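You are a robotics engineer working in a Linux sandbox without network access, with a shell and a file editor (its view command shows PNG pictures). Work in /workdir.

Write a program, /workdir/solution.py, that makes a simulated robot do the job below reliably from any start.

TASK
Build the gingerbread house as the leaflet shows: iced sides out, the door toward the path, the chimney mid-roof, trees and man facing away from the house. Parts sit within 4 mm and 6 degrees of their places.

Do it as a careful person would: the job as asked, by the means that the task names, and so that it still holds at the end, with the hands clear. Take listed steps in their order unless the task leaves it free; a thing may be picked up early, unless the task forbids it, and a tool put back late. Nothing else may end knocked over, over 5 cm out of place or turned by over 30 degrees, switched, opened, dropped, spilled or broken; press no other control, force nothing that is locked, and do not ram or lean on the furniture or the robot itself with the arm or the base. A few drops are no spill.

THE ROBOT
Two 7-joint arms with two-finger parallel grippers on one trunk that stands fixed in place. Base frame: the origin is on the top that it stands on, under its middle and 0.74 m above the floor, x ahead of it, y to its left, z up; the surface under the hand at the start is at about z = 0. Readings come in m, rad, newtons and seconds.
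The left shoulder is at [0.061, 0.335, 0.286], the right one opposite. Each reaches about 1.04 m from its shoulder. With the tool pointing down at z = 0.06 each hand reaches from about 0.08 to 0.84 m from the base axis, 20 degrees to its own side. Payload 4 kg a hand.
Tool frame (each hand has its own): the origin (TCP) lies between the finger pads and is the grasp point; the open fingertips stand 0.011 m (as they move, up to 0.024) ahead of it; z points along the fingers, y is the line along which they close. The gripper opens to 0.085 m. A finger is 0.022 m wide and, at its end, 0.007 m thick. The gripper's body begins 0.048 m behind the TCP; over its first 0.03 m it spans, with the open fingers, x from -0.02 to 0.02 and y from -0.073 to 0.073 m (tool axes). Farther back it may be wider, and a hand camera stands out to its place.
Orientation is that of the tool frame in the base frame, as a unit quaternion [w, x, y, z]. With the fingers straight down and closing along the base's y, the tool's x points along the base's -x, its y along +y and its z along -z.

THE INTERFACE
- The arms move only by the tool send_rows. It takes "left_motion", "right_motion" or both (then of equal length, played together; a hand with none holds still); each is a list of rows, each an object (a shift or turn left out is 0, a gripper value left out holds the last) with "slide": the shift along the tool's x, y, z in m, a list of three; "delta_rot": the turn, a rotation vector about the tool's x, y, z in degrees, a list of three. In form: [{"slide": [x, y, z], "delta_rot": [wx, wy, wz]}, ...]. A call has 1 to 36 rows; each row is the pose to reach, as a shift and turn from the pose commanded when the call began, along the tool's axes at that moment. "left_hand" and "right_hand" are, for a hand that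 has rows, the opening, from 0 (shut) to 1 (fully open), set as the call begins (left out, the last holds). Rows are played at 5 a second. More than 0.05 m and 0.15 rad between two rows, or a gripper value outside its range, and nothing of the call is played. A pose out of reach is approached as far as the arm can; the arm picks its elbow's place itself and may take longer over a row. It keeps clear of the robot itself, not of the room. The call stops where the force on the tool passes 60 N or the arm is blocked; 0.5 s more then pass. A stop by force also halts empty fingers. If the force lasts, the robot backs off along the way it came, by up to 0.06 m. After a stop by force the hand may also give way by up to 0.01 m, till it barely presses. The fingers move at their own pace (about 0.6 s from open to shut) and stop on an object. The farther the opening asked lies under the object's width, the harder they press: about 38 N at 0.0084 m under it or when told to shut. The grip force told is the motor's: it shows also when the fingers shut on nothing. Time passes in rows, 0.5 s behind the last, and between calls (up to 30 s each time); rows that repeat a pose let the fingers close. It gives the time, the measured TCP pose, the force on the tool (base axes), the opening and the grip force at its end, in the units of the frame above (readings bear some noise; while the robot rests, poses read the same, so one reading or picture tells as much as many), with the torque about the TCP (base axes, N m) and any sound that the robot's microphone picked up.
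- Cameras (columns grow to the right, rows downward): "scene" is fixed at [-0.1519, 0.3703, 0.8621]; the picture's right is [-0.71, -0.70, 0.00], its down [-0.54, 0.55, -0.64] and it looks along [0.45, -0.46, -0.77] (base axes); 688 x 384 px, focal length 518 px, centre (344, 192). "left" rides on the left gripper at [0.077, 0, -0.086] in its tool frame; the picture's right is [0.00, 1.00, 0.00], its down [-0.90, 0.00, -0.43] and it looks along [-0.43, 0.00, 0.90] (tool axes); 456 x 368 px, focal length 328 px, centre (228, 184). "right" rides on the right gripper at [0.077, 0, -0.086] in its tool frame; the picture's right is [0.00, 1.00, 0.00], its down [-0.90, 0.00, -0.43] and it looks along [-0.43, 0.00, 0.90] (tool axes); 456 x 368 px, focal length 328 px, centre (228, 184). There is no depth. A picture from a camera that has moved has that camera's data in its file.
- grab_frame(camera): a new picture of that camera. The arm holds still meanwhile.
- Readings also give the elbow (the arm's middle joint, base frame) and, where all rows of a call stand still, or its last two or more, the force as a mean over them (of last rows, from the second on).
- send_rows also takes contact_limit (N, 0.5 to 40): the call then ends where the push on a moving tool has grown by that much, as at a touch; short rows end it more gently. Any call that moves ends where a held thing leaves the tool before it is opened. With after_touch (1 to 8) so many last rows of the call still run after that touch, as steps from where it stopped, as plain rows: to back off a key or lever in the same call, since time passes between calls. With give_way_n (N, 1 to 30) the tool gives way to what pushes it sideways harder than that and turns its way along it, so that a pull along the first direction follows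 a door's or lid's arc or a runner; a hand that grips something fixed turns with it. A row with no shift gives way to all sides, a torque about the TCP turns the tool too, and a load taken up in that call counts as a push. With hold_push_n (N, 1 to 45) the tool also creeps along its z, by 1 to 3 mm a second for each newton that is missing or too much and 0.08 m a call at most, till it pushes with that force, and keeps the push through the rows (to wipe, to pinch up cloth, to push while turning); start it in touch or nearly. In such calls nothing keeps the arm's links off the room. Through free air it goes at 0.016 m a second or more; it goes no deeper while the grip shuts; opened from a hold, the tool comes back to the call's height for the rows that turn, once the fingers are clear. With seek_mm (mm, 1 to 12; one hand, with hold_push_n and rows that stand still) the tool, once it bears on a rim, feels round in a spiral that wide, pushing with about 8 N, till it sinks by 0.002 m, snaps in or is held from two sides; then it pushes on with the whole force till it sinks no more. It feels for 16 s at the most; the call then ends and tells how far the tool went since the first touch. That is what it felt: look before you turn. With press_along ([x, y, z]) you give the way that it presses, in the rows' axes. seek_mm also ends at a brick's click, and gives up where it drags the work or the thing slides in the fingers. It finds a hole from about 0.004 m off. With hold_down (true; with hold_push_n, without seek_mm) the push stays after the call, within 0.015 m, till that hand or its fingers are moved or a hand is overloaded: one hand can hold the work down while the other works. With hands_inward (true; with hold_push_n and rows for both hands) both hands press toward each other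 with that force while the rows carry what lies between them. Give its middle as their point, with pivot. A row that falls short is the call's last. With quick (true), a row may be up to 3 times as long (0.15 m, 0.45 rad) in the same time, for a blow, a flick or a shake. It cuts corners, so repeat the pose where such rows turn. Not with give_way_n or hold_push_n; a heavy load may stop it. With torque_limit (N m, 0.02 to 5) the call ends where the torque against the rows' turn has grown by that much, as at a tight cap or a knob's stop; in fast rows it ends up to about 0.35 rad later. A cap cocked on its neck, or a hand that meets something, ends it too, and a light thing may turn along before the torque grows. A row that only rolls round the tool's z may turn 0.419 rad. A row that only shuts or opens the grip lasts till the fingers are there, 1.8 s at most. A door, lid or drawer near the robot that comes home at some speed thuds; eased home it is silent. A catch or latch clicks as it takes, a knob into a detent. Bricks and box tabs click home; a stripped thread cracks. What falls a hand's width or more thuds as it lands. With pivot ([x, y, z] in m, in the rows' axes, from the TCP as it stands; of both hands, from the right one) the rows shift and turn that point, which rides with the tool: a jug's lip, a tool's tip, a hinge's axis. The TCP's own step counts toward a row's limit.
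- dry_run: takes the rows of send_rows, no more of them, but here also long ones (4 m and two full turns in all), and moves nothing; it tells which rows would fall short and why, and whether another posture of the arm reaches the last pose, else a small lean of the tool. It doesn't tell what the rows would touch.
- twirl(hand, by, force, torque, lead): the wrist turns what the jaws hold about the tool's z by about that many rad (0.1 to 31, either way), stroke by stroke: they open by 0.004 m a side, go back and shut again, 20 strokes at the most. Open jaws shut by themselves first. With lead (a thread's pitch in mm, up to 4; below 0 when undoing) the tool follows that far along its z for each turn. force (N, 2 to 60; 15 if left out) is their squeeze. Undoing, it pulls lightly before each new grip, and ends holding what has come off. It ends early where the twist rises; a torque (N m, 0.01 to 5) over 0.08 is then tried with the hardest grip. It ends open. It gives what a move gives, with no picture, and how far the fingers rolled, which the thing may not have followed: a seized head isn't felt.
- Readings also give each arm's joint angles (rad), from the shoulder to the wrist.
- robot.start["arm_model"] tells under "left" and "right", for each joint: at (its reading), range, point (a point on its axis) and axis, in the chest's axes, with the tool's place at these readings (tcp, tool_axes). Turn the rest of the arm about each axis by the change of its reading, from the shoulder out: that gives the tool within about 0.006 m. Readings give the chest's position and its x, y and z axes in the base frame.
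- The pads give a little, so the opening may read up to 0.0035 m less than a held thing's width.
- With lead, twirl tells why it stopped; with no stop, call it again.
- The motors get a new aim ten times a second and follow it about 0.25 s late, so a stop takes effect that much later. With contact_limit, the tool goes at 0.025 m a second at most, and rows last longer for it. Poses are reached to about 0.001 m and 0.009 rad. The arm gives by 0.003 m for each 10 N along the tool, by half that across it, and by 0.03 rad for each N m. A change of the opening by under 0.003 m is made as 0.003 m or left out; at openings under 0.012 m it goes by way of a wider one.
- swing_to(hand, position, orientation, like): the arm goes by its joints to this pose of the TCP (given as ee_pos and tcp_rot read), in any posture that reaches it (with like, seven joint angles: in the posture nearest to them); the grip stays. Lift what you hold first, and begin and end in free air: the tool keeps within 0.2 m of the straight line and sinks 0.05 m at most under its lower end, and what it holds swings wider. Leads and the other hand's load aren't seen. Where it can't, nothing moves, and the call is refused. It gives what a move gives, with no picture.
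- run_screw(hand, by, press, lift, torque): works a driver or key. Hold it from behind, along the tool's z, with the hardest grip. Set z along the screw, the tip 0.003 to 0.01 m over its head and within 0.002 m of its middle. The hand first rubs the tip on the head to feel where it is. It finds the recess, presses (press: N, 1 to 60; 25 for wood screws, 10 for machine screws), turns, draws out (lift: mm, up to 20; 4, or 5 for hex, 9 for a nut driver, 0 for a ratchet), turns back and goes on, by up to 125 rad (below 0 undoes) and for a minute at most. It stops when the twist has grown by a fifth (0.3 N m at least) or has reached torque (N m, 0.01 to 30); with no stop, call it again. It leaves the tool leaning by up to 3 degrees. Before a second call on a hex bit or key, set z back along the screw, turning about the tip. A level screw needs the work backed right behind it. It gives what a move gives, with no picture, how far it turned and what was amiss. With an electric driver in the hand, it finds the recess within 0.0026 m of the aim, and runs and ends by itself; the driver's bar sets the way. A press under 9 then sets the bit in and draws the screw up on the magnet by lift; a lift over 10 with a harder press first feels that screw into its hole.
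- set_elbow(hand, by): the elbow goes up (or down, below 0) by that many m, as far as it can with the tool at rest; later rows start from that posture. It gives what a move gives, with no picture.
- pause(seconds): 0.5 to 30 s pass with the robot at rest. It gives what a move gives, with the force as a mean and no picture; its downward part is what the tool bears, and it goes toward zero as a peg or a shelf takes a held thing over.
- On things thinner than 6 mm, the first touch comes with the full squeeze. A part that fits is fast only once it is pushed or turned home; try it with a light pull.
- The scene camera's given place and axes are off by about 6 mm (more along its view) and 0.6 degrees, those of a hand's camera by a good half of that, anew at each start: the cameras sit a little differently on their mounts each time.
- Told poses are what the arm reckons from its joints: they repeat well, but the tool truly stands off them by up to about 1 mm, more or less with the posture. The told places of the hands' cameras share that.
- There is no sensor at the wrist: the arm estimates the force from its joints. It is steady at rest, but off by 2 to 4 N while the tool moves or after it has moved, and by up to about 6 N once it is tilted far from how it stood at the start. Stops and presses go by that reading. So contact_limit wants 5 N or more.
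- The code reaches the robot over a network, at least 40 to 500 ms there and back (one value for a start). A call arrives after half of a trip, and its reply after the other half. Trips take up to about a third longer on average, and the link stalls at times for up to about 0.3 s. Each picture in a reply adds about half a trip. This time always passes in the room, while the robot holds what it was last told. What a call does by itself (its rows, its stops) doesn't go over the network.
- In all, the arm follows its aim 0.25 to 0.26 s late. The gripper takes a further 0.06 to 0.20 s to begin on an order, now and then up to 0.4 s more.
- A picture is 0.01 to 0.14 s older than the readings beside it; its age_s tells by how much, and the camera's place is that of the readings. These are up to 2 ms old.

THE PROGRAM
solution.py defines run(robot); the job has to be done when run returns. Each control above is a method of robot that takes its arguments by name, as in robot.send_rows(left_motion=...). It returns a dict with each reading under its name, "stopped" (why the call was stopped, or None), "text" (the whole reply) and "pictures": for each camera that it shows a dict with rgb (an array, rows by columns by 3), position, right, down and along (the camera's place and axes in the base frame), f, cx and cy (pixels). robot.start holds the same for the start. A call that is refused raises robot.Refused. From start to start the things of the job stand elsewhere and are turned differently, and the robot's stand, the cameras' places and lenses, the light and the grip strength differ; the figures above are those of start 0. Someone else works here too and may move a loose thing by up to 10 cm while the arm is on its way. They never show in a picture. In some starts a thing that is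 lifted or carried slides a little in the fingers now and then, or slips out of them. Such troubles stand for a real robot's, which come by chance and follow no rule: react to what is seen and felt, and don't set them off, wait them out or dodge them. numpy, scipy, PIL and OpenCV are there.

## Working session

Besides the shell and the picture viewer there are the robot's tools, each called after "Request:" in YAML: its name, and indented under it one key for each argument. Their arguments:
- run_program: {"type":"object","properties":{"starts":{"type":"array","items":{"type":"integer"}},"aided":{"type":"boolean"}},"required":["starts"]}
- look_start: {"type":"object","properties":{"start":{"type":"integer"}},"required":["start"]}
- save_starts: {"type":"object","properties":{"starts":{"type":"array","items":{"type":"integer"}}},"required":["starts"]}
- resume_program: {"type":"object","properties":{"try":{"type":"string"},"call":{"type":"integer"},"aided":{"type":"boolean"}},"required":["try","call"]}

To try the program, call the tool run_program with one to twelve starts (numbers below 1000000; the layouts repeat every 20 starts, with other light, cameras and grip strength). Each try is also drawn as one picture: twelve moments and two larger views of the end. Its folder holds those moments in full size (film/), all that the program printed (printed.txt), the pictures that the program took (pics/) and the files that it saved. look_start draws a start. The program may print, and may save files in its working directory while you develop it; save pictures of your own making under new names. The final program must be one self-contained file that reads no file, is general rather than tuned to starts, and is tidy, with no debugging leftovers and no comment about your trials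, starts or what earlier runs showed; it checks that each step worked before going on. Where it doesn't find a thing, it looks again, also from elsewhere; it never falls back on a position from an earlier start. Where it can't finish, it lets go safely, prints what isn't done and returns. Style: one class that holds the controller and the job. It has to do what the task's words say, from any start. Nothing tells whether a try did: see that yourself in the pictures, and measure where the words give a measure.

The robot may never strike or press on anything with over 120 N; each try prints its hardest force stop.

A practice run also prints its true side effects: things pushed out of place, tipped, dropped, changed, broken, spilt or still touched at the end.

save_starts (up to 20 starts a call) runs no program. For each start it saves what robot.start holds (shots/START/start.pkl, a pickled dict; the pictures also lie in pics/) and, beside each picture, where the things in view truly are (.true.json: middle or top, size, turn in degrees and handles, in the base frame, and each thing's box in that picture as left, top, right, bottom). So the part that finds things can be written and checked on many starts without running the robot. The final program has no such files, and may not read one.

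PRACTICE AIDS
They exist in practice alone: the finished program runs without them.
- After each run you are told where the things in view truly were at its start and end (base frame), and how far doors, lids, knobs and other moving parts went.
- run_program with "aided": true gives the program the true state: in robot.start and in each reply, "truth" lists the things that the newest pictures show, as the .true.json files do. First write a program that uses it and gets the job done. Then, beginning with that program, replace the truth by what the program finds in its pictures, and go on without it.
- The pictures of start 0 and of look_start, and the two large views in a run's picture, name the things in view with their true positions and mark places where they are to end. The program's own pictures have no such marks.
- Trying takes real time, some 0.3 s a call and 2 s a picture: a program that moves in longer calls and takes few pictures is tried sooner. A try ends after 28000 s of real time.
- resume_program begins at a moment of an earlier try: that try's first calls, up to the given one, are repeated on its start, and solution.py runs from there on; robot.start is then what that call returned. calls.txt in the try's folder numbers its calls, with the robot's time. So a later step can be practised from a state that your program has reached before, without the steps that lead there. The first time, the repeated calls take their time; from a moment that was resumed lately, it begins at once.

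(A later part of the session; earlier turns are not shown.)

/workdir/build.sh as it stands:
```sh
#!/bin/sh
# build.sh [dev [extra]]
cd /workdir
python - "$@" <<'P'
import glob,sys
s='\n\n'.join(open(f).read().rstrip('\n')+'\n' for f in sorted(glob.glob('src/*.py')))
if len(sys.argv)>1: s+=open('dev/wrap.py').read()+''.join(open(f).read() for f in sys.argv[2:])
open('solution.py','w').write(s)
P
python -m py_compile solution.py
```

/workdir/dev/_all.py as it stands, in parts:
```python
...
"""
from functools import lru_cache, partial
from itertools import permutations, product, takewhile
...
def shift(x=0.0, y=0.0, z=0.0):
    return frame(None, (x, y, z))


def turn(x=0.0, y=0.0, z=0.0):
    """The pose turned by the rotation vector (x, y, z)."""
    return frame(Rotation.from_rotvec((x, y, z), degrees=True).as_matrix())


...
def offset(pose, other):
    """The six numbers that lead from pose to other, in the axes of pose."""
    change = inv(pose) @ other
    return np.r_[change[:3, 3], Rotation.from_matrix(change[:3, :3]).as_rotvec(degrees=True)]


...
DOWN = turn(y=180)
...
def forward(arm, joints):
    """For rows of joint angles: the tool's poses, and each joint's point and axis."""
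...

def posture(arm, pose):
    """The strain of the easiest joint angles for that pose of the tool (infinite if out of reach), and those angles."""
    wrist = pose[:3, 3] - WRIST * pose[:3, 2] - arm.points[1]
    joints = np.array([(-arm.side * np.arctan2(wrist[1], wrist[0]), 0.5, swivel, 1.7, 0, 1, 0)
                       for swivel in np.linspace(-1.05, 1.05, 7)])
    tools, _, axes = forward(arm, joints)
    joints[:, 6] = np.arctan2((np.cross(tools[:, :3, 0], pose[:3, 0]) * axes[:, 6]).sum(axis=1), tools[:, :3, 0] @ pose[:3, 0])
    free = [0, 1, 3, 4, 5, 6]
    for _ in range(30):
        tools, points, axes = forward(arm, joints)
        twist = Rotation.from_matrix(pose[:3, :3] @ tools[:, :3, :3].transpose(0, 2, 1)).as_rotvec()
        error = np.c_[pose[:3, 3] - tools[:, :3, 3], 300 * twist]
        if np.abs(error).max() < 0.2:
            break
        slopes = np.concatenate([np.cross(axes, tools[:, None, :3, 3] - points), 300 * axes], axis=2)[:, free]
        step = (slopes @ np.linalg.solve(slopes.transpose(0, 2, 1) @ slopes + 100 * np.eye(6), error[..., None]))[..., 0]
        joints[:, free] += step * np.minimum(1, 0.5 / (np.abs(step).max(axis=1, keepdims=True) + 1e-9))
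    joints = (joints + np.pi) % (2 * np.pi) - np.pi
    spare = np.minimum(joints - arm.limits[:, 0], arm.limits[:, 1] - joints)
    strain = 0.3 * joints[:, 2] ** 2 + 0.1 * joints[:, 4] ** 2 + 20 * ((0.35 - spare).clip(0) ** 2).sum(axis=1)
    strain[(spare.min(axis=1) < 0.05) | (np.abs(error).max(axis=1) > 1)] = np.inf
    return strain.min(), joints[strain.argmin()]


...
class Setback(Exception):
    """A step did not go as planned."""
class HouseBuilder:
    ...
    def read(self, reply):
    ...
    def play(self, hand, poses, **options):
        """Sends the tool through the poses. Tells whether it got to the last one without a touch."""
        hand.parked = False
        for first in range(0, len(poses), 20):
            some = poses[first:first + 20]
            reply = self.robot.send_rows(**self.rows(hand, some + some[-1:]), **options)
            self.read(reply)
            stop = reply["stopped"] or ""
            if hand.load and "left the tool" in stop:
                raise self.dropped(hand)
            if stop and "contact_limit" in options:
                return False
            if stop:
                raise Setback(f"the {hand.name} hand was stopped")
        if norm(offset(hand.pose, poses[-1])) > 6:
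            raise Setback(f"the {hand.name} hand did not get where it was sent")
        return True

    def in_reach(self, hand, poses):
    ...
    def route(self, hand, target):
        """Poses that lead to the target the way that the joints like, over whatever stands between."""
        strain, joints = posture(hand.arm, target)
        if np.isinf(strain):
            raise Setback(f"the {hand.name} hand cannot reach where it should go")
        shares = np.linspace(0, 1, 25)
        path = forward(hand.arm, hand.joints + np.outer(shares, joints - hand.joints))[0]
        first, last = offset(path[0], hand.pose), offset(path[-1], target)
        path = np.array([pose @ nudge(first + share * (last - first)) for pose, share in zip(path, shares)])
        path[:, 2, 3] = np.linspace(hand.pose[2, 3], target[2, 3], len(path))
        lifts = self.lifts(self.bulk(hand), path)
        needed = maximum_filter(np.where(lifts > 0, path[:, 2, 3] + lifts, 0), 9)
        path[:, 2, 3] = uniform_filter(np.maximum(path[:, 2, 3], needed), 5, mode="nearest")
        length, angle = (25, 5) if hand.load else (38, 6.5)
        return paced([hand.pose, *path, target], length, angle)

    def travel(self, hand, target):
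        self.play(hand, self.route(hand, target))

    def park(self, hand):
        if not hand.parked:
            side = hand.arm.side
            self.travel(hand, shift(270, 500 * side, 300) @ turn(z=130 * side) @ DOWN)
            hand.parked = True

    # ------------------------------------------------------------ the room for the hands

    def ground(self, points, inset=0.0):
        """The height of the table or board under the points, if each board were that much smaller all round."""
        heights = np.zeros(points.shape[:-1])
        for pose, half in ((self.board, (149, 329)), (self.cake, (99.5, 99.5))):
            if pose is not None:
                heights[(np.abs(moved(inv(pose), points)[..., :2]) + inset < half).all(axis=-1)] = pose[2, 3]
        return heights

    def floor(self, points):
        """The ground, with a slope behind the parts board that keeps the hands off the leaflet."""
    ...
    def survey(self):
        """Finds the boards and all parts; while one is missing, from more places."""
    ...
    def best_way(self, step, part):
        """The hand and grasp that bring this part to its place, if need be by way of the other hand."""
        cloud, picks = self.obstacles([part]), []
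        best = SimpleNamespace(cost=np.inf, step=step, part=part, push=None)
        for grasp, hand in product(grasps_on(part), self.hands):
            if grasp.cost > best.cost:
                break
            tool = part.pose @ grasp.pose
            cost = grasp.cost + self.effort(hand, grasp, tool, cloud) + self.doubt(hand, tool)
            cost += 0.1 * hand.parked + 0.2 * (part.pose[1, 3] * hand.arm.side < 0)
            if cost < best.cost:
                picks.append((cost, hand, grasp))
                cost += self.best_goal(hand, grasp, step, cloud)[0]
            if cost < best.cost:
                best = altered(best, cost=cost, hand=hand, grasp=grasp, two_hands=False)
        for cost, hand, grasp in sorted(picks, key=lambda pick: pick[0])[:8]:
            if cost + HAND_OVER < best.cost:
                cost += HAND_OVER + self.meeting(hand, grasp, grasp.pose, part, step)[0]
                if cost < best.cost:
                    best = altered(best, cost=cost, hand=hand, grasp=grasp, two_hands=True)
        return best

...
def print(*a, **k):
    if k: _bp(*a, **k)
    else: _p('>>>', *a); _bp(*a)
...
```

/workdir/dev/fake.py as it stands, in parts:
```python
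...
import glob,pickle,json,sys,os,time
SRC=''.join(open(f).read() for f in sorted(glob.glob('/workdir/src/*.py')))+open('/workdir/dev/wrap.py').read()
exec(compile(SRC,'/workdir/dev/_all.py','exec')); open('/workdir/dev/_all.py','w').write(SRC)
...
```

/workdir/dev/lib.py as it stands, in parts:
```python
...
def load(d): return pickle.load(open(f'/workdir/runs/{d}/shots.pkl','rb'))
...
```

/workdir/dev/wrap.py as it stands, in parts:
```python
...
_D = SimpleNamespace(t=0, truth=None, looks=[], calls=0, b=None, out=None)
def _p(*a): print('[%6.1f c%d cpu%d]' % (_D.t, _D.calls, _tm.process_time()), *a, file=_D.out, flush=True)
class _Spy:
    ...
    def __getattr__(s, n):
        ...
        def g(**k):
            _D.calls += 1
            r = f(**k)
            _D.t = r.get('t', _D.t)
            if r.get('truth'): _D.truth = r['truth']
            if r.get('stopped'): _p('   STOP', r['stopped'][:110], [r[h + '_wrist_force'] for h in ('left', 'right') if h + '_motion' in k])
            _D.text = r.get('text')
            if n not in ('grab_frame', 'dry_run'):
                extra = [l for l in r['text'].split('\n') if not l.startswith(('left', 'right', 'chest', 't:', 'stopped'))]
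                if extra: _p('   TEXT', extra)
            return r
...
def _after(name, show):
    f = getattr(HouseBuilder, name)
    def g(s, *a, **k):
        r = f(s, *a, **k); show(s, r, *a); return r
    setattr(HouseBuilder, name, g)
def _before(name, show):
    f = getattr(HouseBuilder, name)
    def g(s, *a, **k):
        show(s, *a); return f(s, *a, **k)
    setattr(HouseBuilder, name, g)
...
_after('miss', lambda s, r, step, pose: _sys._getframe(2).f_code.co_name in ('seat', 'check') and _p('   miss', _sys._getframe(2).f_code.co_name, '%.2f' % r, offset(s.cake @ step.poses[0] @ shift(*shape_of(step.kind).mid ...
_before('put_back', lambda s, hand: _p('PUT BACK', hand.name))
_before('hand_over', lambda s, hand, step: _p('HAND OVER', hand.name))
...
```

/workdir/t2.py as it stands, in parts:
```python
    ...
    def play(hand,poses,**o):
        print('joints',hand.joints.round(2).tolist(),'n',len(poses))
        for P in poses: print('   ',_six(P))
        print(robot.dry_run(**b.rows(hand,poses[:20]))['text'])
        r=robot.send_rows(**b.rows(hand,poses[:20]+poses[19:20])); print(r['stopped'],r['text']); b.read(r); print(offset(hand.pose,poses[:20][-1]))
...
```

```bash
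cd /workdir && head -16 runs/026_start204/log.txt | cut -c1-200; W=200 ./lg 025_start204 'PLAN|held|close' | head -16; python - <<'P'
import pickle
s=pickle.load(open('/workdir/shots/0/start.pkl','rb'))
print(s['arm_model']['right']['range']); print(s['arm_model']['right']['point']); print(s['arm_model']['right']['axis'])
P
```

```text
[   0.0 c0 cpu0] >>> joints [-1.56, -1.34, -1.31, 1.59, 1.82, -1.81, -3.06] n 53
[   0.0 c0 cpu0] >>>     [ 352.2   62.9  169.3 -179.7   -2.3   -1.1]
[   0.0 c0 cpu0] >>>     [ 353.7   82.2  169.3 -176.6   -9.7   -6.2]
[   0.0 c0 cpu0] >>>     [ 355.2  101.5  169.3 -173.2  -16.8  -11.3]
[   0.0 c0 cpu0] >>>     [ 356.2  120.8  169.3 -169.3  -23.6  -16.2]
[   0.0 c0 cpu0] >>>     [ 354.3  139.7  169.3 -165.1  -29.9  -21.4]
[   0.0 c0 cpu0] >>>     [ 352.3  158.5  169.3 -160.6  -35.9  -26.4]
[   0.0 c0 cpu0] >>>     [ 349.5  176.8  169.3 -155.7  -41.5  -31.4]
[   0.0 c0 cpu0] >>>     [ 344.1  193.3  169.3 -150.5  -46.4  -36.6]
[   0.0 c0 cpu0] >>>     [ 338.8  209.9  169.3 -145.   -51.1  -41.7]
[   0.0 c0 cpu0] >>>     [ 331.9  224.2  172.  -139.2  -55.2  -46.8]
[   0.0 c0 cpu0] >>>     [ 323.8  236.4  177.  -133.3  -58.7  -52. ]
[   0.0 c0 cpu0] >>>     [ 315.6  248.7  182.  -127.1  -62.   -57. ]
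[   0.0 c0 cpu0] >>>     [ 305.8  254.8  189.6 -120.8  -64.2  -62.4]
[   0.0 c0 cpu0] >>>     [ 296.1  260.9  197.1 -114.3  -66.1  -67.6]
[   0.0 c0 cpu0] >>>     [ 286.6  261.4  206.6 -107.9  -67.1  -73. ]
[59.0 c31] PLAN wall [290.4 210.4 11.7 -0.3 -0.1 -89.2] right grasp [0. 0. 53.9 0. 180. 0.] w 5.8 cost 0.60 
[96.9 c36] close wall [290.1 210.9 12. 0. -0. -89.1] 
[105.1 c42] held L15 wall [0.1 -0. 0.4 -0. 0.3 -0.] [0. 0. 0.] sup 0.98 0.98 w 6.1 
[114.7 c45] held L16 wall [0.1 -0. 0.4 0. 0.3 0.] [0. 0. 0.] sup 0.98 0.98 w 6.1 
[116.8 c47] held L17 wall [0.1 -0. 0.4 -0.1 0.3 -0.] [0. 0. 0.] sup 0.96 0.96 w 6.1 
[121.2 c50] held L18 wall [0.1 0.3 0.4 0.5 0.3 -0.1] [0. 0. 0.] sup 0.92 0.92 w 6.1 
[138.8 c57] PLAN wall [230.3 209.8 11.7 -0.3 -0. -89.2] right grasp [0. 0. 46.9 0. 180. 0.] w 5.8 cost 0.20 
[152.1 c63] close wall [230.1 210.4 12. 0. -0. -89.1] 
[160.2 c69] held L23 wall [-0.1 0.1 -0.1 0.2 -0.1 -0.1] [0. 0. 0.] sup 0.96 0.96 w 6.1 
[169.3 c72] held L24 wall [-0.1 0. -0.1 0.2 -0.1 -0.] [0. 0. 0.] sup 0.97 0.97 w 6.1 
[171.4 c74] held L25 wall [-0.1 0. -0.1 0.3 -0.1 -0.] [0. 0. 0.] sup 0.90 0.90 w 6.1 
[176.0 c77] held L26 wall [-0.1 -0.1 -0.1 -0. -0.1 0.] [0. 0. 0.] sup 0.89 0.89 w 6.1 
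[252.4 c115] PLAN door gable [355.4 216. 11.6 -0.2 -0.1 -89.3] left grasp [0. 0. 83.8 0. 180. 0.] w 5.8 cost 0.04 
[266.2 c120] close door gable [355.7 216.4 12. -0. 0. -89.2] 
[274.3 c126] held L42 door gable [-0.2 -0. 0.3 -0.1 0.3 0.] [0. 0. 0.] sup 0.99 0.99 w 6.1 
[277.5 c128] held L43 door gable [-0.2 -0. 0.3 -0. 0.3 0.1] [0. 0. 0.] sup 0.95 0.95 w 6.1 
[[-3.05433, 3.05433], [-2.19911, 2.19911], [-3.05433, 3.05433], [0.03491, 2.53073], [-3.05433, 3.05433], [-2.04204, 2.04204], [-3.05433, 3.05433]]
[[0.06, -0.33, -0.1283], [0.057, -0.3345, 0.0], [0.1539, -0.4071, 0.1722], [0.2514, -0.47, 0.3478], [0.4003, -0.3294, 0.3088], [0.4774, -0.26, 0.2872], [0.4776, -0.2596, 0.1198]]
[[0.0, 0.0, 1.0], [0.5568, 0.8306, 0.0], [-0.4776, 0.3202, -0.8182], [-0.4699, 0.6938, 0.5458], [-0.7288, -0.6538, 0.2036], [-0.6678, 0.7444, -0.0001], [-0.0016, -0.0013, 1.0]]
```

View /workdir/runs/025_start204/film.png

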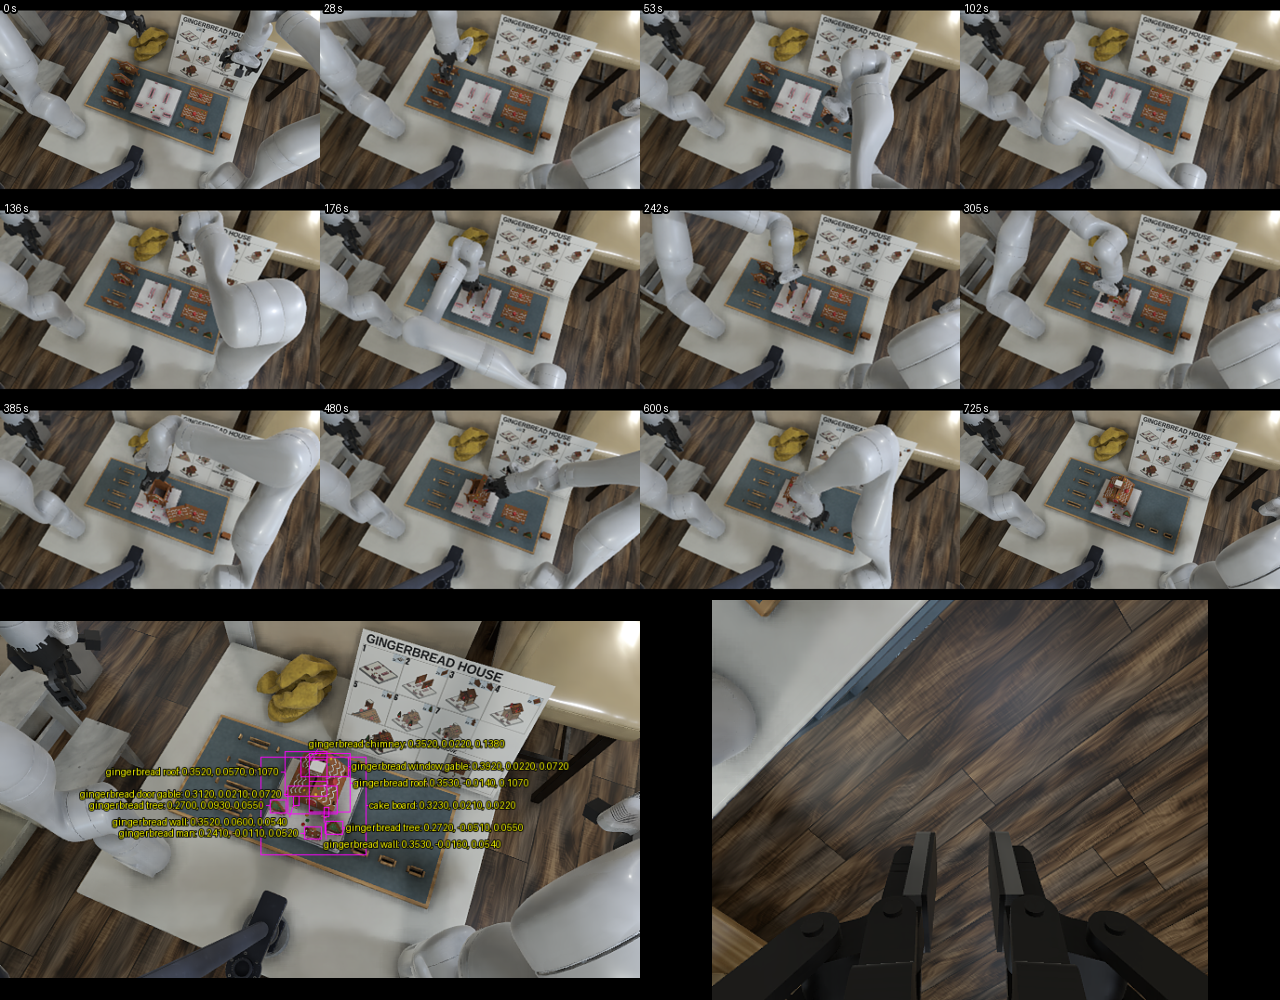

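```bash
cd /workdir && for r in 200 201 202 203 204 205 206 207 208 209; do echo -n "$r: "; grep PLAN runs/025_start$r/log.txt | sed -E 's/.*PLAN ([a-z ]+) \[.*\] (left|right) grasp.*cost ([0-9.]+).*/\1:\2:\3/' | sed 's/left/L/;s/right/R/;s/ gable//' | tr '\n' ' '; echo; done; sed -n 28,60p runs/025_start204/calls.txt | tr '\n' ';'
cat > dev/ex20.py <<'P'

def run(robot):
    print(robot.start['right_joint angles'], robot.start['right_elbow'], robot.start['right_ee_pos'])
P
./build.sh dev dev/ex20.py
```

```text
200: wall:R:0.60 wall:R:0.20 door:L:0.17 window:L:0.00 window:L:0.00 roof:R:1.83 roof:L:1.05 chimney:L:0.21 tree:L:2.05 tree:L:0.88 man:L:1.44 
201: wall:R:0.61 wall:R:0.21 door:R:0.20 window:L:0.10 roof:R:2.21 roof:L:1.08 chimney:R:0.10 tree:R:2.81 tree:L:2.23 man:L:1.85 
202: wall:R:0.60 wall:R:0.20 door:L:0.14 window:L:0.00 roof:L:1.21 roof:R:0.83 roof:R:1.17 chimney:L:0.30 tree:R:1.27 tree:L:0.69 man:L:1.15 
203: wall:R:0.60 wall:R:0.20 door:L:0.12 window:L:0.00 roof:R:1.20 roof:L:0.75 chimney:L:0.20 chimney:L:0.20 tree:R:1.53 tree:L:1.00 man:L:0.78 
204: wall:R:0.60 wall:R:0.20 door:L:0.04 window:L:0.00 window:L:0.00 roof:R:1.32 roof:R:7.78 roof:L:0.97 chimney:R:1.08 tree:R:1.30 tree:L:0.87 man:L:0.79 
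205: wall:R:0.60 wall:R:0.20 wall:R:0.25 door:L:0.10 window:L:0.00 window:L:0.00 roof:R:1.21 roof:L:0.68 chimney:L:0.40 tree:R:1.29 tree:L:0.85 man:L:0.78 
206: wall:R:0.60 wall:R:0.20 wall:R:0.25 door:L:0.11 window:L:0.00 window:L:0.00 roof:R:1.44 roof:L:0.85 chimney:R:0.10 tree:R:1.74 tree:L:1.10 man:L:0.86 
207: wall:R:0.60 wall:R:0.40 door:L:0.20 window:L:0.00 window:L:0.00 roof:L:7.52 roof:R:0.20 chimney:R:0.20 tree:R:1.46 tree:R:1.49 tree:L:0.75 man:L:0.78 
208: wall:R:0.61 wall:R:0.40 door:R:0.20 window:L:0.10 roof:R:1.38 roof:L:0.99 chimney:R:0.10 tree:R:1.52 tree:L:0.99 man:L:0.78 
209: wall:R:0.60 wall:R:0.40 wall:R:0.42 door:L:0.15 door:L:0.04 window:L:0.00 roof:R:1.47 roof:L:0.96 chimney:L:0.20 chimney:L:0.20 tree:R:1.59 tree:L:0.92 man:L:0.79 
28 55.8 s send_rows;29 55.8 s grab_frame;30 59.0 s send_rows;31 59.0 s grab_frame;32 89.1 s dry_run;33 90.9 s send_rows;34 92.5 s send_rows;35 96.9 s send_rows;36 96.9 s grab_frame;37 100.8 s send_rows;38 102.2 s send_rows;39 102.3 s grab_frame;40 104.0 s send_rows;41 105.1 s send_rows;42 105.2 s grab_frame;43 112.3 s send_rows;44 114.7 s send_rows;45 114.8 s grab_frame;46 116.8 s send_rows;47 116.9 s grab_frame;48 118.3 s send_rows;49 121.2 s send_rows;50 121.2 s grab_frame;51 123.2 s send_rows;52 125.4 s send_rows;53 125.5 s grab_frame;54 131.3 s send_rows;55 136.1 s send_rows;56 138.8 s send_rows;57 138.9 s grab_frame;58 139.5 s dry_run;59 141.1 s send_rows;60 142.6 s send_rows;
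```

Request:
resume_program:
  try: "025_start204"
  call: 35

```text
start 204: the program ran to its end; ended at 97 s after 0 calls; force stops 0; side effects: none; picture: runs/027_start204/film.png
truly, at the start (base frame, m): cake board middle [0.322, 0.021, 0.022], turned -89.0 degrees; gingerbread wall middle [0.23, 0.21, 0.044], turned -89.0 degrees; gingerbread wall middle [0.29, 0.211, 0.044], turned -89.0 degrees; gingerbread door gable middle [0.355, 0.217, 0.062], turned -89.0 degrees; gingerbread window gable middle [0.425, 0.218, 0.062], turned -89.0 degrees; gingerbread roof middle [0.329, -0.169, 0.023], turned -89.0 degrees; gingerbread roof middle [0.429, -0.167, 0.023], turned -89.0 degrees; gingerbread chimney middle [0.282, -0.337, 0.015], turned 90.0 degrees; gingerbread tree middle [0.25, -0.125, 0.045], turned -89.0 degrees; gingerbread man middle [0.251, -0.192, 0.042], turned -89.0 degrees; gingerbread tree middle [0.252, -0.26, 0.045], turned -89.0 degrees; leaflet middle [0.6, -0.175, 0.133], turned -90.0 degrees; yellow t-shirt middle [0.624, 0.186, 0.035], its own corners (two of the hem, then the upper outer ends) [[0.648, 0.126, 0.001], [0.601, 0.177, 0.001], [0.635, 0.292, 0.001], [0.663, 0.21, 0.001]], the middle of its top edge [0.645, 0.202, 0.077], 17% lying open; parts board middle [0.327, 0.021, 0.011], turned -89.0 degrees
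truly, at the end (base frame, m): cake board middle [0.322, 0.021, 0.022], turned -89.0 degrees; gingerbread wall middle [0.23, 0.21, 0.044], turned -89.0 degrees; gingerbread wall middle [0.29, 0.211, 0.044], turned -89.0 degrees; gingerbread door gable middle [0.355, 0.217, 0.062], turned -89.0 degrees; gingerbread window gable middle [0.425, 0.218, 0.062], turned -89.0 degrees; gingerbread roof middle [0.329, -0.169, 0.023], turned -89.0 degrees; gingerbread roof middle [0.429, -0.167, 0.023], turned -89.0 degrees; gingerbread chimney middle [0.282, -0.337, 0.015], turned 90.0 degrees; gingerbread tree middle [0.25, -0.125, 0.045], turned -89.0 degrees; gingerbread man middle [0.251, -0.192, 0.042], turned -89.0 degrees; gingerbread tree middle [0.252, -0.26, 0.045], turned -89.0 degrees; parts board middle [0.327, 0.021, 0.011], turned -89.0 degrees; yellow t-shirt middle [0.624, 0.186, 0.035], its own corners (two of the hem, then the upper outer ends) [[0.648, 0.126, 0.001], [0.601, 0.177, 0.001], [0.635, 0.292, 0.001], [0.663, 0.21, 0.001]], the middle of its top edge [0.645, 0.202, 0.077], 17% lying open
[   0.0 c0 cpu0] >>> [-1.588, -0.981, -2.155, 1.18, -0.789, 1.361, 0.941] [0.0511, 0.0231, 0.515] [0.2913, 0.2103, 0.1349]
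[-1.588, -0.981, -2.155, 1.18, -0.789, 1.361, 0.941] [0.0511, 0.0231, 0.515] [0.2913, 0.2103, 0.1349]
```

```bash
cd /workdir && cat > e4.py <<'P'
from dev.ed import *
sub('/workdir/dev/wrap.py', "_before('put_back'", """_after('travel', lambda s, r, hand, t: _p('   joints', hand.name, t[:3, 3].round(), *['%.2f' % x for x in hand.joints], '|', *['%.2f' % x for x in posture(hand.arm, t)[1]]))
_before('put_back'""")
sub('/workdir/dev/wrap.py', "if not l.startswith(('left', 'right', 'chest', 't:', 'stopped'))]", "if not l.startswith(('left_', 'right_', 'left joints', 'right joints', 'chest', 't:', 'stopped'))]")
P
./py e4.py; cat > dev/ex20.py <<'P'

HouseBuilder.take_stock = lambda s, v: True
def run(robot):
    _D.out = open('log.txt', 'w')
    b = _D.b = HouseBuilder(_Spy(robot))
    b.survey()
    b.travel(b.hands[1], shift(290, 210, 180) @ turn(z=-90) @ DOWN)
    b.park(b.hands[1])
P
./build.sh dev dev/ex20.py
```

```text
(no output)
```

Request:
run_program:
  starts: [204,209,200]
  aided: true

```text
start 204: the program ran to its end; ended at 77 s after 34 calls; force stops 0; side effects: none; picture: runs/028_start204/film.png
truly, at the start (base frame, m): cake board middle [0.322, 0.021, 0.022], turned -89.0 degrees; gingerbread wall middle [0.23, 0.21, 0.044], turned -89.0 degrees; gingerbread wall middle [0.29, 0.211, 0.044], turned -89.0 degrees; gingerbread door gable middle [0.355, 0.217, 0.062], turned -89.0 degrees; gingerbread window gable middle [0.425, 0.218, 0.062], turned -89.0 degrees; gingerbread roof middle [0.329, -0.169, 0.023], turned -89.0 degrees; gingerbread roof middle [0.429, -0.167, 0.023], turned -89.0 degrees; gingerbread chimney middle [0.282, -0.337, 0.015], turned 90.0 degrees; gingerbread tree middle [0.25, -0.125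, 0.045], turned -89.0 degrees; gingerbread man middle [0.251, -0.192, 0.042], turned -89.0 degrees; gingerbread tree middle [0.252, -0.26, 0.045], turned -89.0 degrees; leaflet middle [0.6, -0.175, 0.133], turned -90.0 degrees; yellow t-shirt middle [0.624, 0.186, 0.035], its own corners (two of the hem, then the upper outer ends) [[0.648, 0.126, 0.001], [0.601, 0.177, 0.001], [0.635, 0.292, 0.001], [0.663, 0.21, 0.001]], the middle of its top edge [0.645, 0.202, 0.077], 17% lying open; parts board middle [0.327, 0.021, 0.011], turned -89.0 degrees
truly, at the end (base frame, m): cake board middle [0.322, 0.021, 0.022], turned -89.0 degrees; gingerbread wall middle [0.23, 0.21, 0.044], turned -89.0 degrees; gingerbread wall middle [0.29, 0.211, 0.044], turned -89.0 degrees; gingerbread door gable middle [0.355, 0.217, 0.062], turned -89.0 degrees; gingerbread window gable middle [0.425, 0.218, 0.062], turned -89.0 degrees; gingerbread roof middle [0.329, -0.169, 0.023], turned -89.0 degrees; gingerbread roof middle [0.429, -0.167, 0.023], turned -89.0 degrees; gingerbread chimney middle [0.282, -0.337, 0.015], turned 90.0 degrees; gingerbread tree middle [0.25, -0.125, 0.045], turned -89.0 degrees; gingerbread man middle [0.251, -0.192, 0.042], turned -89.0 degrees; gingerbread tree middle [0.252, -0.26, 0.045], turned -89.0 degrees

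start 209: the program ran to its end; ended at 76 s after 34 calls; force stops 0; side effects: none; picture: runs/028_start209/film.png
truly, at the start (base frame, m): cake board middle [0.319, 0.013, 0.022], turned -89.0 degrees; gingerbread wall middle [0.287, 0.203, 0.044], turned -89.0 degrees; gingerbread door gable middle [0.352, 0.209, 0.062], turned -89.0 degrees; gingerbread window gable middle [0.422, 0.209, 0.062], turned -89.0 degrees; gingerbread roof middle [0.325, -0.176, 0.023], turned -89.0 degrees; gingerbread roof middle [0.425, -0.176, 0.023], turned -89.0 degrees; gingerbread chimney middle [0.302, -0.269, 0.033], turned 57.0 degrees; gingerbread tree middle [0.245, -0.132, 0.045], turned -89.0 degrees; gingerbread man middle [0.246, -0.199, 0.042], turned -89.0 degrees; gingerbread tree middle [0.246, -0.267, 0.045], turned -89.0 degrees; leaflet middle [0.6, -0.175, 0.133], turned -90.0 degrees; yellow t-shirt middle [0.624, 0.186, 0.035], its own corners (two of the hem, then the upper outer ends) [[0.648, 0.126, 0.001], [0.601, 0.177, 0.001], [0.635, 0.292, 0.001], [0.663, 0.21, 0.001]], the middle of its top edge [0.645, 0.202, 0.077], 17% lying open; parts board middle [0.324, 0.014, 0.011], turned -89.0 degrees
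truly, at the end (base frame, m): cake board middle [0.319, 0.013, 0.022], turned -89.0 degrees; gingerbread wall middle [0.227, 0.203, 0.044], turned -89.0 degrees; gingerbread wall middle [0.287, 0.203, 0.044], turned -89.0 degrees; gingerbread door gable middle [0.352, 0.209, 0.062], turned -89.0 degrees; gingerbread window gable middle [0.422, 0.209, 0.062], turned -89.0 degrees; gingerbread roof middle [0.325, -0.176, 0.023], turned -89.0 degrees; gingerbread chimney middle [0.302, -0.269, 0.033], turned 57.0 degrees; gingerbread tree middle [0.245, -0.132, 0.045], turned -89.0 degrees; gingerbread man middle [0.246, -0.199, 0.042], turned -89.0 degrees; gingerbread tree middle [0.246, -0.267, 0.045], turned -89.0 degrees

start 200: the program ran to its end; ended at 75 s after 34 calls; force stops 0; side effects: none; picture: runs/028_start200/film.png
truly, at the start (base frame, m): cake board middle [0.309, 0.02, 0.022], turned -91.0 degrees; gingerbread wall middle [0.224, 0.212, 0.044], turned -91.0 degrees; gingerbread wall middle [0.284, 0.21, 0.044], turned -91.0 degrees; gingerbread door gable middle [0.349, 0.214, 0.062], turned -91.0 degrees; gingerbread window gable middle [0.419, 0.212, 0.062], turned -91.0 degrees; gingerbread roof middle [0.309, -0.17, 0.023], turned -91.0 degrees; gingerbread roof middle [0.409, -0.173, 0.023], turned -91.0 degrees; gingerbread chimney middle [0.343, -0.302, 0.033], turned -28.0 degrees; gingerbread tree middle [0.231, -0.124, 0.045], turned -91.0 degrees; gingerbread man middle [0.23, -0.191, 0.042], turned -91.0 degrees; gingerbread tree middle [0.228, -0.258, 0.045], turned -91.0 degrees; leaflet middle [0.598, -0.169, 0.133], turned -88.0 degrees; yellow t-shirt middle [0.624, 0.186, 0.035], its own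 corners (two of the hem, then the upper outer ends) [[0.648, 0.126, 0.001], [0.601, 0.177, 0.001], [0.635, 0.292, 0.001], [0.663, 0.21, 0.001]], the middle of its top edge [0.645, 0.202, 0.077], 17% lying open; parts board middle [0.314, 0.02, 0.011], turned -91.0 degrees
truly, at the end (base frame, m): cake board middle [0.309, 0.02, 0.022], turned -91.0 degrees; gingerbread wall middle [0.224, 0.212, 0.044], turned -91.0 degrees; gingerbread wall middle [0.284, 0.21, 0.044], turned -91.0 degrees; gingerbread door gable middle [0.349, 0.214, 0.062], turned -91.0 degrees; gingerbread window gable middle [0.419, 0.212, 0.062], turned -91.0 degrees; gingerbread roof middle [0.309, -0.17, 0.023], turned -91.0 degrees; gingerbread roof middle [0.409, -0.173, 0.023], turned -91.0 degrees; gingerbread chimney middle [0.343, -0.302, 0.033], turned -28.0 degrees; gingerbread tree middle [0.231, -0.124, 0.045], turned -91.0 degrees; gingerbread man middle [0.23, -0.191, 0.042], turned -91.0 degrees; gingerbread tree middle [0.228, -0.258, 0.045], turned -91.0 degrees
```

```bash
cd /workdir && for r in 204 200; do grep -E 'joints|TEXT' runs/028_start$r/log.txt | cut -c18-170; echo; done; grep -E 'joints right' runs/028_start209/log.txt | cut -c18-170
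```

```text
   joints right [ 270. -500.  300.] -1.11 -0.07 -0.40 1.94 -0.02 1.26 1.59 | -0.68 -0.07 0.00 1.95 0.00 1.26 1.56
   joints left [320. -87. 277.] 0.82 0.48 -0.30 1.35 0.14 1.33 0.43 | 1.01 0.46 0.00 1.36 -0.00 1.32 0.56
   joints left [323. -12. 213.] 0.55 0.33 -0.35 1.83 -0.00 0.87 0.69 | 0.83 0.30 0.00 1.84 -0.15 0.88 0.83
   joints left [329.  77. 165.] 0.95 0.26 0.10 2.10 0.17 0.67 -0.99 | 0.86 0.26 0.00 2.09 0.21 0.68 -1.02
    joints left [317.  77. 165.] 0.17 0.50 -0.71 1.87 0.22 1.02 2.17 | 0.68 0.39 0.00 1.89 -0.13 1.00 2.54
    joints left [241. 183. 277.] -0.02 -0.17 -0.58 2.08 -0.10 1.19 2.19 | 0.67 -0.14 0.00 2.09 0.00 1.19 2.03
    joints left [320. 113. 277.] 0.12 0.16 -0.66 1.82 0.10 1.20 0.76 | 0.69 0.11 0.00 1.84 0.00 1.19 0.88
    joints left [445. 227. 277.] -0.02 0.26 -0.35 1.67 0.09 1.22 0.17 | 0.26 0.25 0.00 1.67 -0.00 1.22 0.26
    joints left [270. 500. 300.] -0.65 -0.07 0.03 1.95 0.00 1.26 1.56 | -0.69 -0.07 0.00 1.95 0.00 1.26 1.56
    joints right [323.  60. 213.] 0.36 0.50 -0.80 1.70 0.34 0.94 0.32 | 0.90 0.38 0.00 1.72 -0.14 0.91 0.74
    joints right [329. -29. 165.] 0.75 0.35 -0.25 1.98 0.34 0.75 -1.23 | 0.95 0.34 0.00 1.98 0.21 0.73 -1.10
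    joints right [317. -29. 165.] 0.07 0.79 -1.19 1.76 0.61 1.19 1.71 | 0.77 0.46 0.00 1.78 -0.14 1.04 2.45
    joints right [ 241. -183.  277.] -0.59 -0.27 -0.97 2.07 -0.23 1.24 2.43 | 0.67 -0.14 0.00 2.09 0.00 1.19 2.03
    joints right [ 320. -113.  277.] -1.41 -0.43 -1.63 1.81 -0.44 1.32 1.46 | 0.69 0.11 0.00 1.84 0.00 1.19 0.88
    joints right [ 445. -227.  277.] -2.03 -0.60 -1.67 1.66 -0.61 1.44 0.94 | 0.26 0.25 0.00 1.67 0.00 1.22 0.26
    joints right [290. 210. 180.] -1.57 -0.95 -2.07 1.12 -0.80 1.48 0.92 | 1.17 0.76 0.00 1.14 0.00 1.24 0.41
]    joints right [ 270. -500.  300.] -1.36 -0.07 -0.62 1.94 -0.04 1.26 1.62 | -0.68 -0.07 0.00 1.95 0.00 1.26 1.56

   joints right [ 270. -500.  300.] -0.79 -0.06 -0.10 1.94 -0.01 1.27 1.57 | -0.69 -0.07 0.00 1.95 -0.00 1.26 1.56
   joints left [320. -87. 277.] 0.83 0.48 -0.28 1.35 0.13 1.33 0.45 | 1.01 0.46 0.00 1.36 -0.00 1.32 0.56
   joints left [307. -16. 213.] 0.60 0.31 -0.34 1.85 -0.01 0.85 0.66 | 0.87 0.29 0.00 1.86 -0.15 0.87 0.79
   joints left [313.  73. 165.] 0.98 0.25 0.10 2.12 0.17 0.67 -1.02 | 0.91 0.25 0.00 2.11 0.22 0.68 -1.07
    joints left [301.  73. 165.] 0.21 0.47 -0.70 1.90 0.19 0.99 2.16 | 0.71 0.38 0.00 1.92 -0.14 0.99 2.51
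    joints left [241. 183. 277.] 0.01 -0.16 -0.55 2.08 -0.09 1.19 2.19 | 0.67 -0.14 0.00 2.09 -0.00 1.19 2.03
    joints left [320. 113. 277.] 0.14 0.16 -0.63 1.83 0.10 1.19 0.77 | 0.69 0.11 0.00 1.84 -0.00 1.19 0.88
    joints left [445. 227. 277.] 0.00 0.26 -0.32 1.67 0.08 1.22 0.18 | 0.26 0.25 0.00 1.67 -0.00 1.22 0.26
    joints left [270. 500. 300.] -0.63 -0.07 0.05 1.95 0.01 1.26 1.55 | -0.69 -0.07 0.00 1.95 -0.00 1.26 1.56
    joints right [309.  59. 213.] 0.48 0.44 -0.64 1.74 0.23 0.90 0.39 | 0.93 0.36 0.00 1.75 -0.13 0.89 0.72
    joints right [315. -31. 165.] 0.88 0.33 -0.12 2.00 0.27 0.74 -1.18 | 0.98 0.32 0.00 2.01 0.22 0.73 -1.13
    joints right [303. -31. 165.] 0.12 0.69 -1.06 1.79 0.49 1.11 1.80 | 0.79 0.43 0.00 1.82 -0.15 1.02 2.44
    joints right [ 241. -183.  277.] -0.42 -0.22 -0.87 2.07 -0.18 1.22 2.33 | 0.67 -0.14 0.00 2.09 -0.00 1.19 2.03
    joints right [ 320. -113.  277.] -0.15 0.23 -1.02 1.82 0.21 1.21 0.64 | 0.69 0.11 0.00 1.84 -0.00 1.19 0.88
    joints right [ 445. -227.  277.] -0.23 0.32 -0.65 1.65 0.21 1.25 0.06 | 0.26 0.25 0.00 1.67 -0.00 1.22 0.26
    joints right [290. 210. 180.] 0.84 0.89 -0.76 1.11 0.59 1.35 0.04 | 1.17 0.76 0.00 1.14 -0.00 1.24 0.40
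    joints right [ 270. -500.  300.] -1.21 -0.07 -0.48 1.94 -0.04 1.26 1.62 | -0.69 -0.07 0.00 1.95 -0.00 1.26 1.56

   joints right [ 270. -500.  300.] -1.08 -0.06 -0.36 1.94 -0.03 1.26 1.61 | -0.69 -0.07 0.00 1.95 0.00 1.26 1.56
    joints right [319.  52. 213.] 0.35 0.49 -0.80 1.73 0.32 0.93 0.33 | 0.90 0.36 0.00 1.75 -0.14 0.90 0.75
    joints right [325. -37. 165.] 0.76 0.34 -0.24 2.00 0.34 0.74 -1.22 | 0.94 0.32 0.00 2.01 0.21 0.72 -1.10
    joints right [313. -37. 165.] 0.05 0.77 -1.20 1.78 0.60 1.18 1.72 | 0.76 0.44 0.00 1.81 -0.14 1.02 2.46
    joints right [ 241. -183.  277.] -0.59 -0.26 -0.97 2.06 -0.23 1.24 2.41 | 0.67 -0.14 0.00 2.09 0.00 1.19 2.03
    joints right [ 320. -113.  277.] -1.42 -0.42 -1.65 1.81 -0.43 1.32 1.44 | 0.69 0.11 0.00 1.84 0.00 1.19 0.88
    joints right [ 445. -227.  277.] -2.03 -0.60 -1.69 1.65 -0.60 1.44 0.93 | 0.26 0.25 0.00 1.67 0.00 1.22 0.27
]    joints right [290. 210. 180.] -1.59 -0.93 -2.13 1.12 -0.76 1.45 0.90 | 1.17 0.76 0.00 1.14 0.00 1.24 0.41
]    joints right [ 270. -500.  300.] -1.31 -0.07 -0.58 1.94 -0.04 1.26 1.62 | -0.69 -0.07 0.00 1.95 0.00 1.26 1.56
```

```bash
cd /workdir && W=170 ./lg 025_start202 'part roof|close roof|PLAN roof' | cut -c1-150; cat > e5.py <<'P'
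from dev.ed import *
sub(F, '''            if stop:
                raise Setback(f"the {hand.name} hand was stopped")
        if norm(offset(hand.pose, poses[-1])) > 6:
            raise Setback(f"the {hand.name} hand did not get where it was sent")
        return True
''', '''            if stop or norm(offset(hand.pose, some[-1])) > 6:
                raise Setback(f"the {hand.name} hand did not get where it was sent")
        return True
''')
sub(F, '''        shares = np.linspace(0, 1, 25)
        path = forward(hand.arm, hand.joints + np.outer(shares, joints - hand.joints))[0]
''', '''        shares, now = np.linspace(0, 1, 25), unmirrored(hand.joints)
        path = forward(hand.arm, now + np.outer(shares, joints - now))[0]
''')
cut(F, '''    def travel(self, hand, target):''', '''    # ------------------------------------------------------------ the room''', '''    def travel(self, hand, target):
        """Takes the hand there; an empty one by way of its park if the elbow has swung far out."""
        if abs(hand.joints[2]) > 1.5 and not hand.load:
            self.park(hand)
        self.play(hand, self.route(hand, target))

    def park(self, hand):
        """Takes the hand out of the way, and there brings its elbow back to the top."""
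        if hand.parked:
            return
        pose = shift(270, 500 * hand.arm.side, 300) @ turn(z=130 * hand.arm.side) @ DOWN
        self.play(hand, self.route(hand, pose))
        hand.parked = True
        if abs(hand.joints[2]) > 0.3:
            quaternion = np.roll(Rotation.from_matrix(pose[:3, :3]).as_quat(), 1)
            with suppress(self.robot.Refused):
                self.read(self.robot.swing_to(hand=hand.name, position=(pose[:3, 3] / 1000).tolist(),
                                              orientation=quaternion.tolist(), like=posture(hand.arm, pose)[1].tolist()))

''')
sub(A, "from functools", "from contextlib import suppress\nfrom functools")
sub(E, '''def posture(arm, pose):''', '''def unmirrored(joints):
    """Of the two sets of joint angles that put the elbow in the same place, the one whose third is smaller."""
    if abs(joints[2]) < np.pi / 2:
        return joints
    return np.r_[joints[0] % (2 * np.pi) - np.pi, -joints[1], joints[2] % (2 * np.pi) - np.pi, joints[3:]]


def posture(arm, pose):''')
sub(F, "cost += 0.1 * hand.parked + 0.2 * (part.pose[1, 3] * hand.arm.side < 0)", "cost += 0.1 * hand.parked + 0.5 * (part.pose[1, 3] * hand.arm.side < 0)")
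sub('/workdir/dev/wrap.py', "_before('put_back'", """_after('park', lambda s, r, hand: _p('   parked', hand.name, *['%.2f' % x for x in hand.joints]))
_before('put_back'""")
P
./py e5.py; grep -n "def dry_run\|def send_rows\|def grab_frame" dev/fake.py; ./build.sh dev dev/ex20.py
```

```text
[58.0 c31] part roof [287.5 -167.4 15. -69.2 69.5 -69.5] 
[58.0 c31] part roof [387.2 -167.7 15. -69. 69.7 -69.7] 
[253.6 c130] PLAN roof [287.5 -167.4 15. -69.2 69.5 -69.5] left grasp [0. -28.8 34. -90. -0. -0.] w 18.6 cost 1.21 
[260.7 c135] close roof [286.8 -166. 15. -69. 69.7 -69.7] 
[287.3 c152] PLAN roof [387.2 -167.7 15. -69. 69.7 -69.7] right grasp [0. -28.8 34. -90. -0. -0.] w 18.6 cost 0.83 
[302.9 c160] close roof [387.1 -168.3 15.2 -69.1 69.5 -69.5] 
[378.3 c201] part roof [276.1 -14. 76.9 -38.6 39.5 -85.5] 
[378.3 c201] part roof [288.7 -177.5 15. -69.2 69.4 -69.4] 
[378.3 c201] PLAN roof [288.7 -177.5 15. -69.2 69.4 -69.4] right grasp [0. -28.8 34. -90. -0. -0.] w 18.6 cost 1.17 
[403.3 c208] close roof [288.8 -177. 15.1 -69.1 69.5 -69.6] 
24:    def send_rows(s,contact_limit=None,**k):
44:    def dry_run(s,**k): return dict(text='every row is in reach')
45:    def grab_frame(s,camera):
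```

Request:
run_program:
  starts: [204,209]
  aided: true

```text
start 204: the program ran to its end; ended at 79 s after 36 calls; force stops 0; side effects: none; picture: runs/029_start204/film.png
truly, at the start (base frame, m): cake board middle [0.322, 0.021, 0.022], turned -89.0 degrees; gingerbread wall middle [0.23, 0.21, 0.044], turned -89.0 degrees; gingerbread wall middle [0.29, 0.211, 0.044], turned -89.0 degrees; gingerbread door gable middle [0.355, 0.217, 0.062], turned -89.0 degrees; gingerbread window gable middle [0.425, 0.218, 0.062], turned -89.0 degrees; gingerbread roof middle [0.329, -0.169, 0.023], turned -89.0 degrees; gingerbread roof middle [0.429, -0.167, 0.023], turned -89.0 degrees; gingerbread chimney middle [0.282, -0.337, 0.015], turned 90.0 degrees; gingerbread tree middle [0.25, -0.125, 0.045], turned -89.0 degrees; gingerbread man middle [0.251, -0.192, 0.042], turned -89.0 degrees; gingerbread tree middle [0.252, -0.26, 0.045], turned -89.0 degrees; leaflet middle [0.6, -0.175, 0.133], turned -90.0 degrees; yellow t-shirt middle [0.624, 0.186, 0.035], its own corners (two of the hem, then the upper outer ends) [[0.648, 0.126, 0.001], [0.601, 0.177, 0.001], [0.635, 0.292, 0.001], [0.663, 0.21, 0.001]], the middle of its top edge [0.645, 0.202, 0.077], 17% lying open; parts board middle [0.327, 0.021, 0.011], turned -89.0 degrees
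truly, at the end (base frame, m): cake board middle [0.322, 0.021, 0.022], turned -89.0 degrees; gingerbread wall middle [0.23, 0.21, 0.044], turned -89.0 degrees; gingerbread wall middle [0.29, 0.211, 0.044], turned -89.0 degrees; gingerbread door gable middle [0.355, 0.217, 0.062], turned -89.0 degrees; gingerbread window gable middle [0.425, 0.218, 0.062], turned -89.0 degrees; gingerbread roof middle [0.329, -0.169, 0.023], turned -89.0 degrees; gingerbread roof middle [0.429, -0.167, 0.023], turned -89.0 degrees; gingerbread chimney middle [0.282, -0.337, 0.015], turned 90.0 degrees; gingerbread tree middle [0.25, -0.125, 0.045], turned -89.0 degrees; gingerbread man middle [0.251, -0.192, 0.042], turned -89.0 degrees; gingerbread tree middle [0.252, -0.26, 0.045], turned -89.0 degrees

start 209: the program ran to its end; ended at 78 s after 36 calls; force stops 0; side effects: none; picture: runs/029_start209/film.png
truly, at the start (base frame, m): cake board middle [0.319, 0.013, 0.022], turned -89.0 degrees; gingerbread wall middle [0.287, 0.203, 0.044], turned -89.0 degrees; gingerbread door gable middle [0.352, 0.209, 0.062], turned -89.0 degrees; gingerbread window gable middle [0.422, 0.209, 0.062], turned -89.0 degrees; gingerbread roof middle [0.325, -0.176, 0.023], turned -89.0 degrees; gingerbread roof middle [0.425, -0.176, 0.023], turned -89.0 degrees; gingerbread chimney middle [0.302, -0.269, 0.033], turned 57.0 degrees; gingerbread tree middle [0.245, -0.132, 0.045], turned -89.0 degrees; gingerbread man middle [0.246, -0.199, 0.042], turned -89.0 degrees; gingerbread tree middle [0.246, -0.267, 0.045], turned -89.0 degrees; leaflet middle [0.6, -0.175, 0.133], turned -90.0 degrees; yellow t-shirt middle [0.624, 0.186, 0.035], its own corners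 (two of the hem, then the upper outer ends) [[0.648, 0.126, 0.001], [0.601, 0.177, 0.001], [0.635, 0.292, 0.001], [0.663, 0.21, 0.001]], the middle of its top edge [0.645, 0.202, 0.077], 17% lying open; parts board middle [0.324, 0.014, 0.011], turned -89.0 degrees
truly, at the end (base frame, m): cake board middle [0.319, 0.013, 0.022], turned -89.0 degrees; gingerbread wall middle [0.227, 0.203, 0.044], turned -89.0 degrees; gingerbread wall middle [0.287, 0.203, 0.044], turned -89.0 degrees; gingerbread door gable middle [0.352, 0.209, 0.062], turned -89.0 degrees; gingerbread window gable middle [0.422, 0.209, 0.062], turned -89.0 degrees; gingerbread roof middle [0.325, -0.176, 0.023], turned -89.0 degrees; gingerbread chimney middle [0.302, -0.269, 0.033], turned 57.0 degrees; gingerbread tree middle [0.245, -0.132, 0.045], turned -89.0 degrees; gingerbread man middle [0.246, -0.199, 0.042], turned -89.0 degrees; gingerbread tree middle [0.246, -0.267, 0.045], turned -89.0 degrees
```

```bash
cd /workdir && for r in 204 209; do grep -E 'joints right|parked right|TEXT|STOP' runs/029_start$r/log.txt | cut -c1-170 | uniq; echo; done; grep -c swing runs/029_start204/calls.txt; sed -n 1,6p runs/029_start204/calls.txt
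```

```text
[   7.7 c3 cpu0]    parked right -0.76 -0.07 -0.07 1.95 -0.00 1.26 1.56
[  11.3 c5 cpu1]    parked right -0.76 -0.07 -0.07 1.95 -0.00 1.26 1.56
[  24.7 c12 cpu1]    parked right -0.76 -0.07 -0.07 1.95 -0.00 1.26 1.56
[  40.2 c20 cpu2]    joints right [323.  60. 213.] 0.50 0.45 -0.58 1.71 0.18 0.91 0.45 | 0.90 0.38 0.00 1.72 -0.14 0.91 0.74
[  43.9 c22 cpu2]    joints right [329. -29. 165.] 0.90 0.34 -0.06 1.98 0.25 0.74 -1.13 | 0.95 0.34 0.00 1.98 0.21 0.73 -1.10
[  51.2 c25 cpu2]    joints right [317. -29. 165.] 0.15 0.67 -0.98 1.76 0.44 1.11 1.88 | 0.77 0.46 0.00 1.78 -0.14 1.04 2.46
[  53.8 c27 cpu2]    joints right [ 241. -183.  277.] -0.27 -0.19 -0.77 2.07 -0.14 1.21 2.26 | 0.67 -0.14 0.00 2.09 0.00 1.19 2.03
[  56.9 c29 cpu2]    joints right [ 320. -113.  277.] -0.05 0.20 -0.88 1.82 0.16 1.20 0.70 | 0.69 0.11 0.00 1.84 0.00 1.19 0.88
[  59.8 c31 cpu2]    joints right [ 445. -227.  277.] -0.18 0.30 -0.57 1.66 0.17 1.23 0.09 | 0.26 0.25 0.00 1.67 0.00 1.22 0.26
[  70.4 c33 cpu9]    joints right [290. 210. 180.] 0.85 0.86 -0.70 1.12 0.53 1.33 0.07 | 1.17 0.76 0.00 1.14 0.00 1.24 0.41
[  78.7 c36 cpu9]    parked right -0.71 -0.07 -0.02 1.95 0.00 1.26 1.56

[   7.6 c3 cpu0]    parked right -0.73 -0.07 -0.04 1.95 -0.00 1.26 1.57
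[  11.1 c5 cpu1]    parked right -0.73 -0.07 -0.04 1.95 -0.00 1.26 1.57
[  24.2 c12 cpu1]    parked right -0.73 -0.07 -0.04 1.95 -0.00 1.26 1.57
[  39.8 c20 cpu1]    joints right [319.  52. 213.] 0.50 0.43 -0.57 1.73 0.18 0.90 0.46 | 0.90 0.36 0.00 1.75 -0.14 0.90 0.75
[  43.6 c22 cpu1]    joints right [325. -38. 165.] 0.89 0.32 -0.06 2.01 0.23 0.72 -1.11 | 0.94 0.32 0.00 2.01 0.21 0.72 -1.09
[  50.8 c25 cpu2]    joints right [313. -38. 165.] 0.13 0.66 -0.98 1.78 0.43 1.09 1.89 | 0.76 0.44 0.00 1.81 -0.14 1.02 2.46
[  53.2 c27 cpu2]    joints right [ 241. -183.  277.] -0.28 -0.18 -0.79 2.07 -0.13 1.21 2.26 | 0.67 -0.14 0.00 2.09 0.00 1.19 2.03
[  56.3 c29 cpu2]    joints right [ 320. -113.  277.] -0.06 0.20 -0.88 1.82 0.16 1.20 0.70 | 0.69 0.11 0.00 1.84 0.00 1.19 0.88
[  59.1 c31 cpu2]    joints right [ 445. -227.  277.] -0.17 0.30 -0.57 1.66 0.17 1.24 0.08 | 0.26 0.25 0.00 1.67 0.00 1.22 0.27
[  69.9 c33 cpu9]    joints right [290. 210. 180.] 0.86 0.86 -0.70 1.13 0.53 1.32 0.07 | 1.17 0.76 0.00 1.14 0.00 1.24 0.41
[  78.0 c36 cpu9]    parked right -0.82 -0.07 -0.13 1.95 -0.01 1.26 1.57

2
1 4.8 s send_rows
2 5.8 s send_rows
3 7.7 s swing_to
4 11.3 s send_rows
5 11.3 s grab_frame
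6 13.7 s send_rows
```

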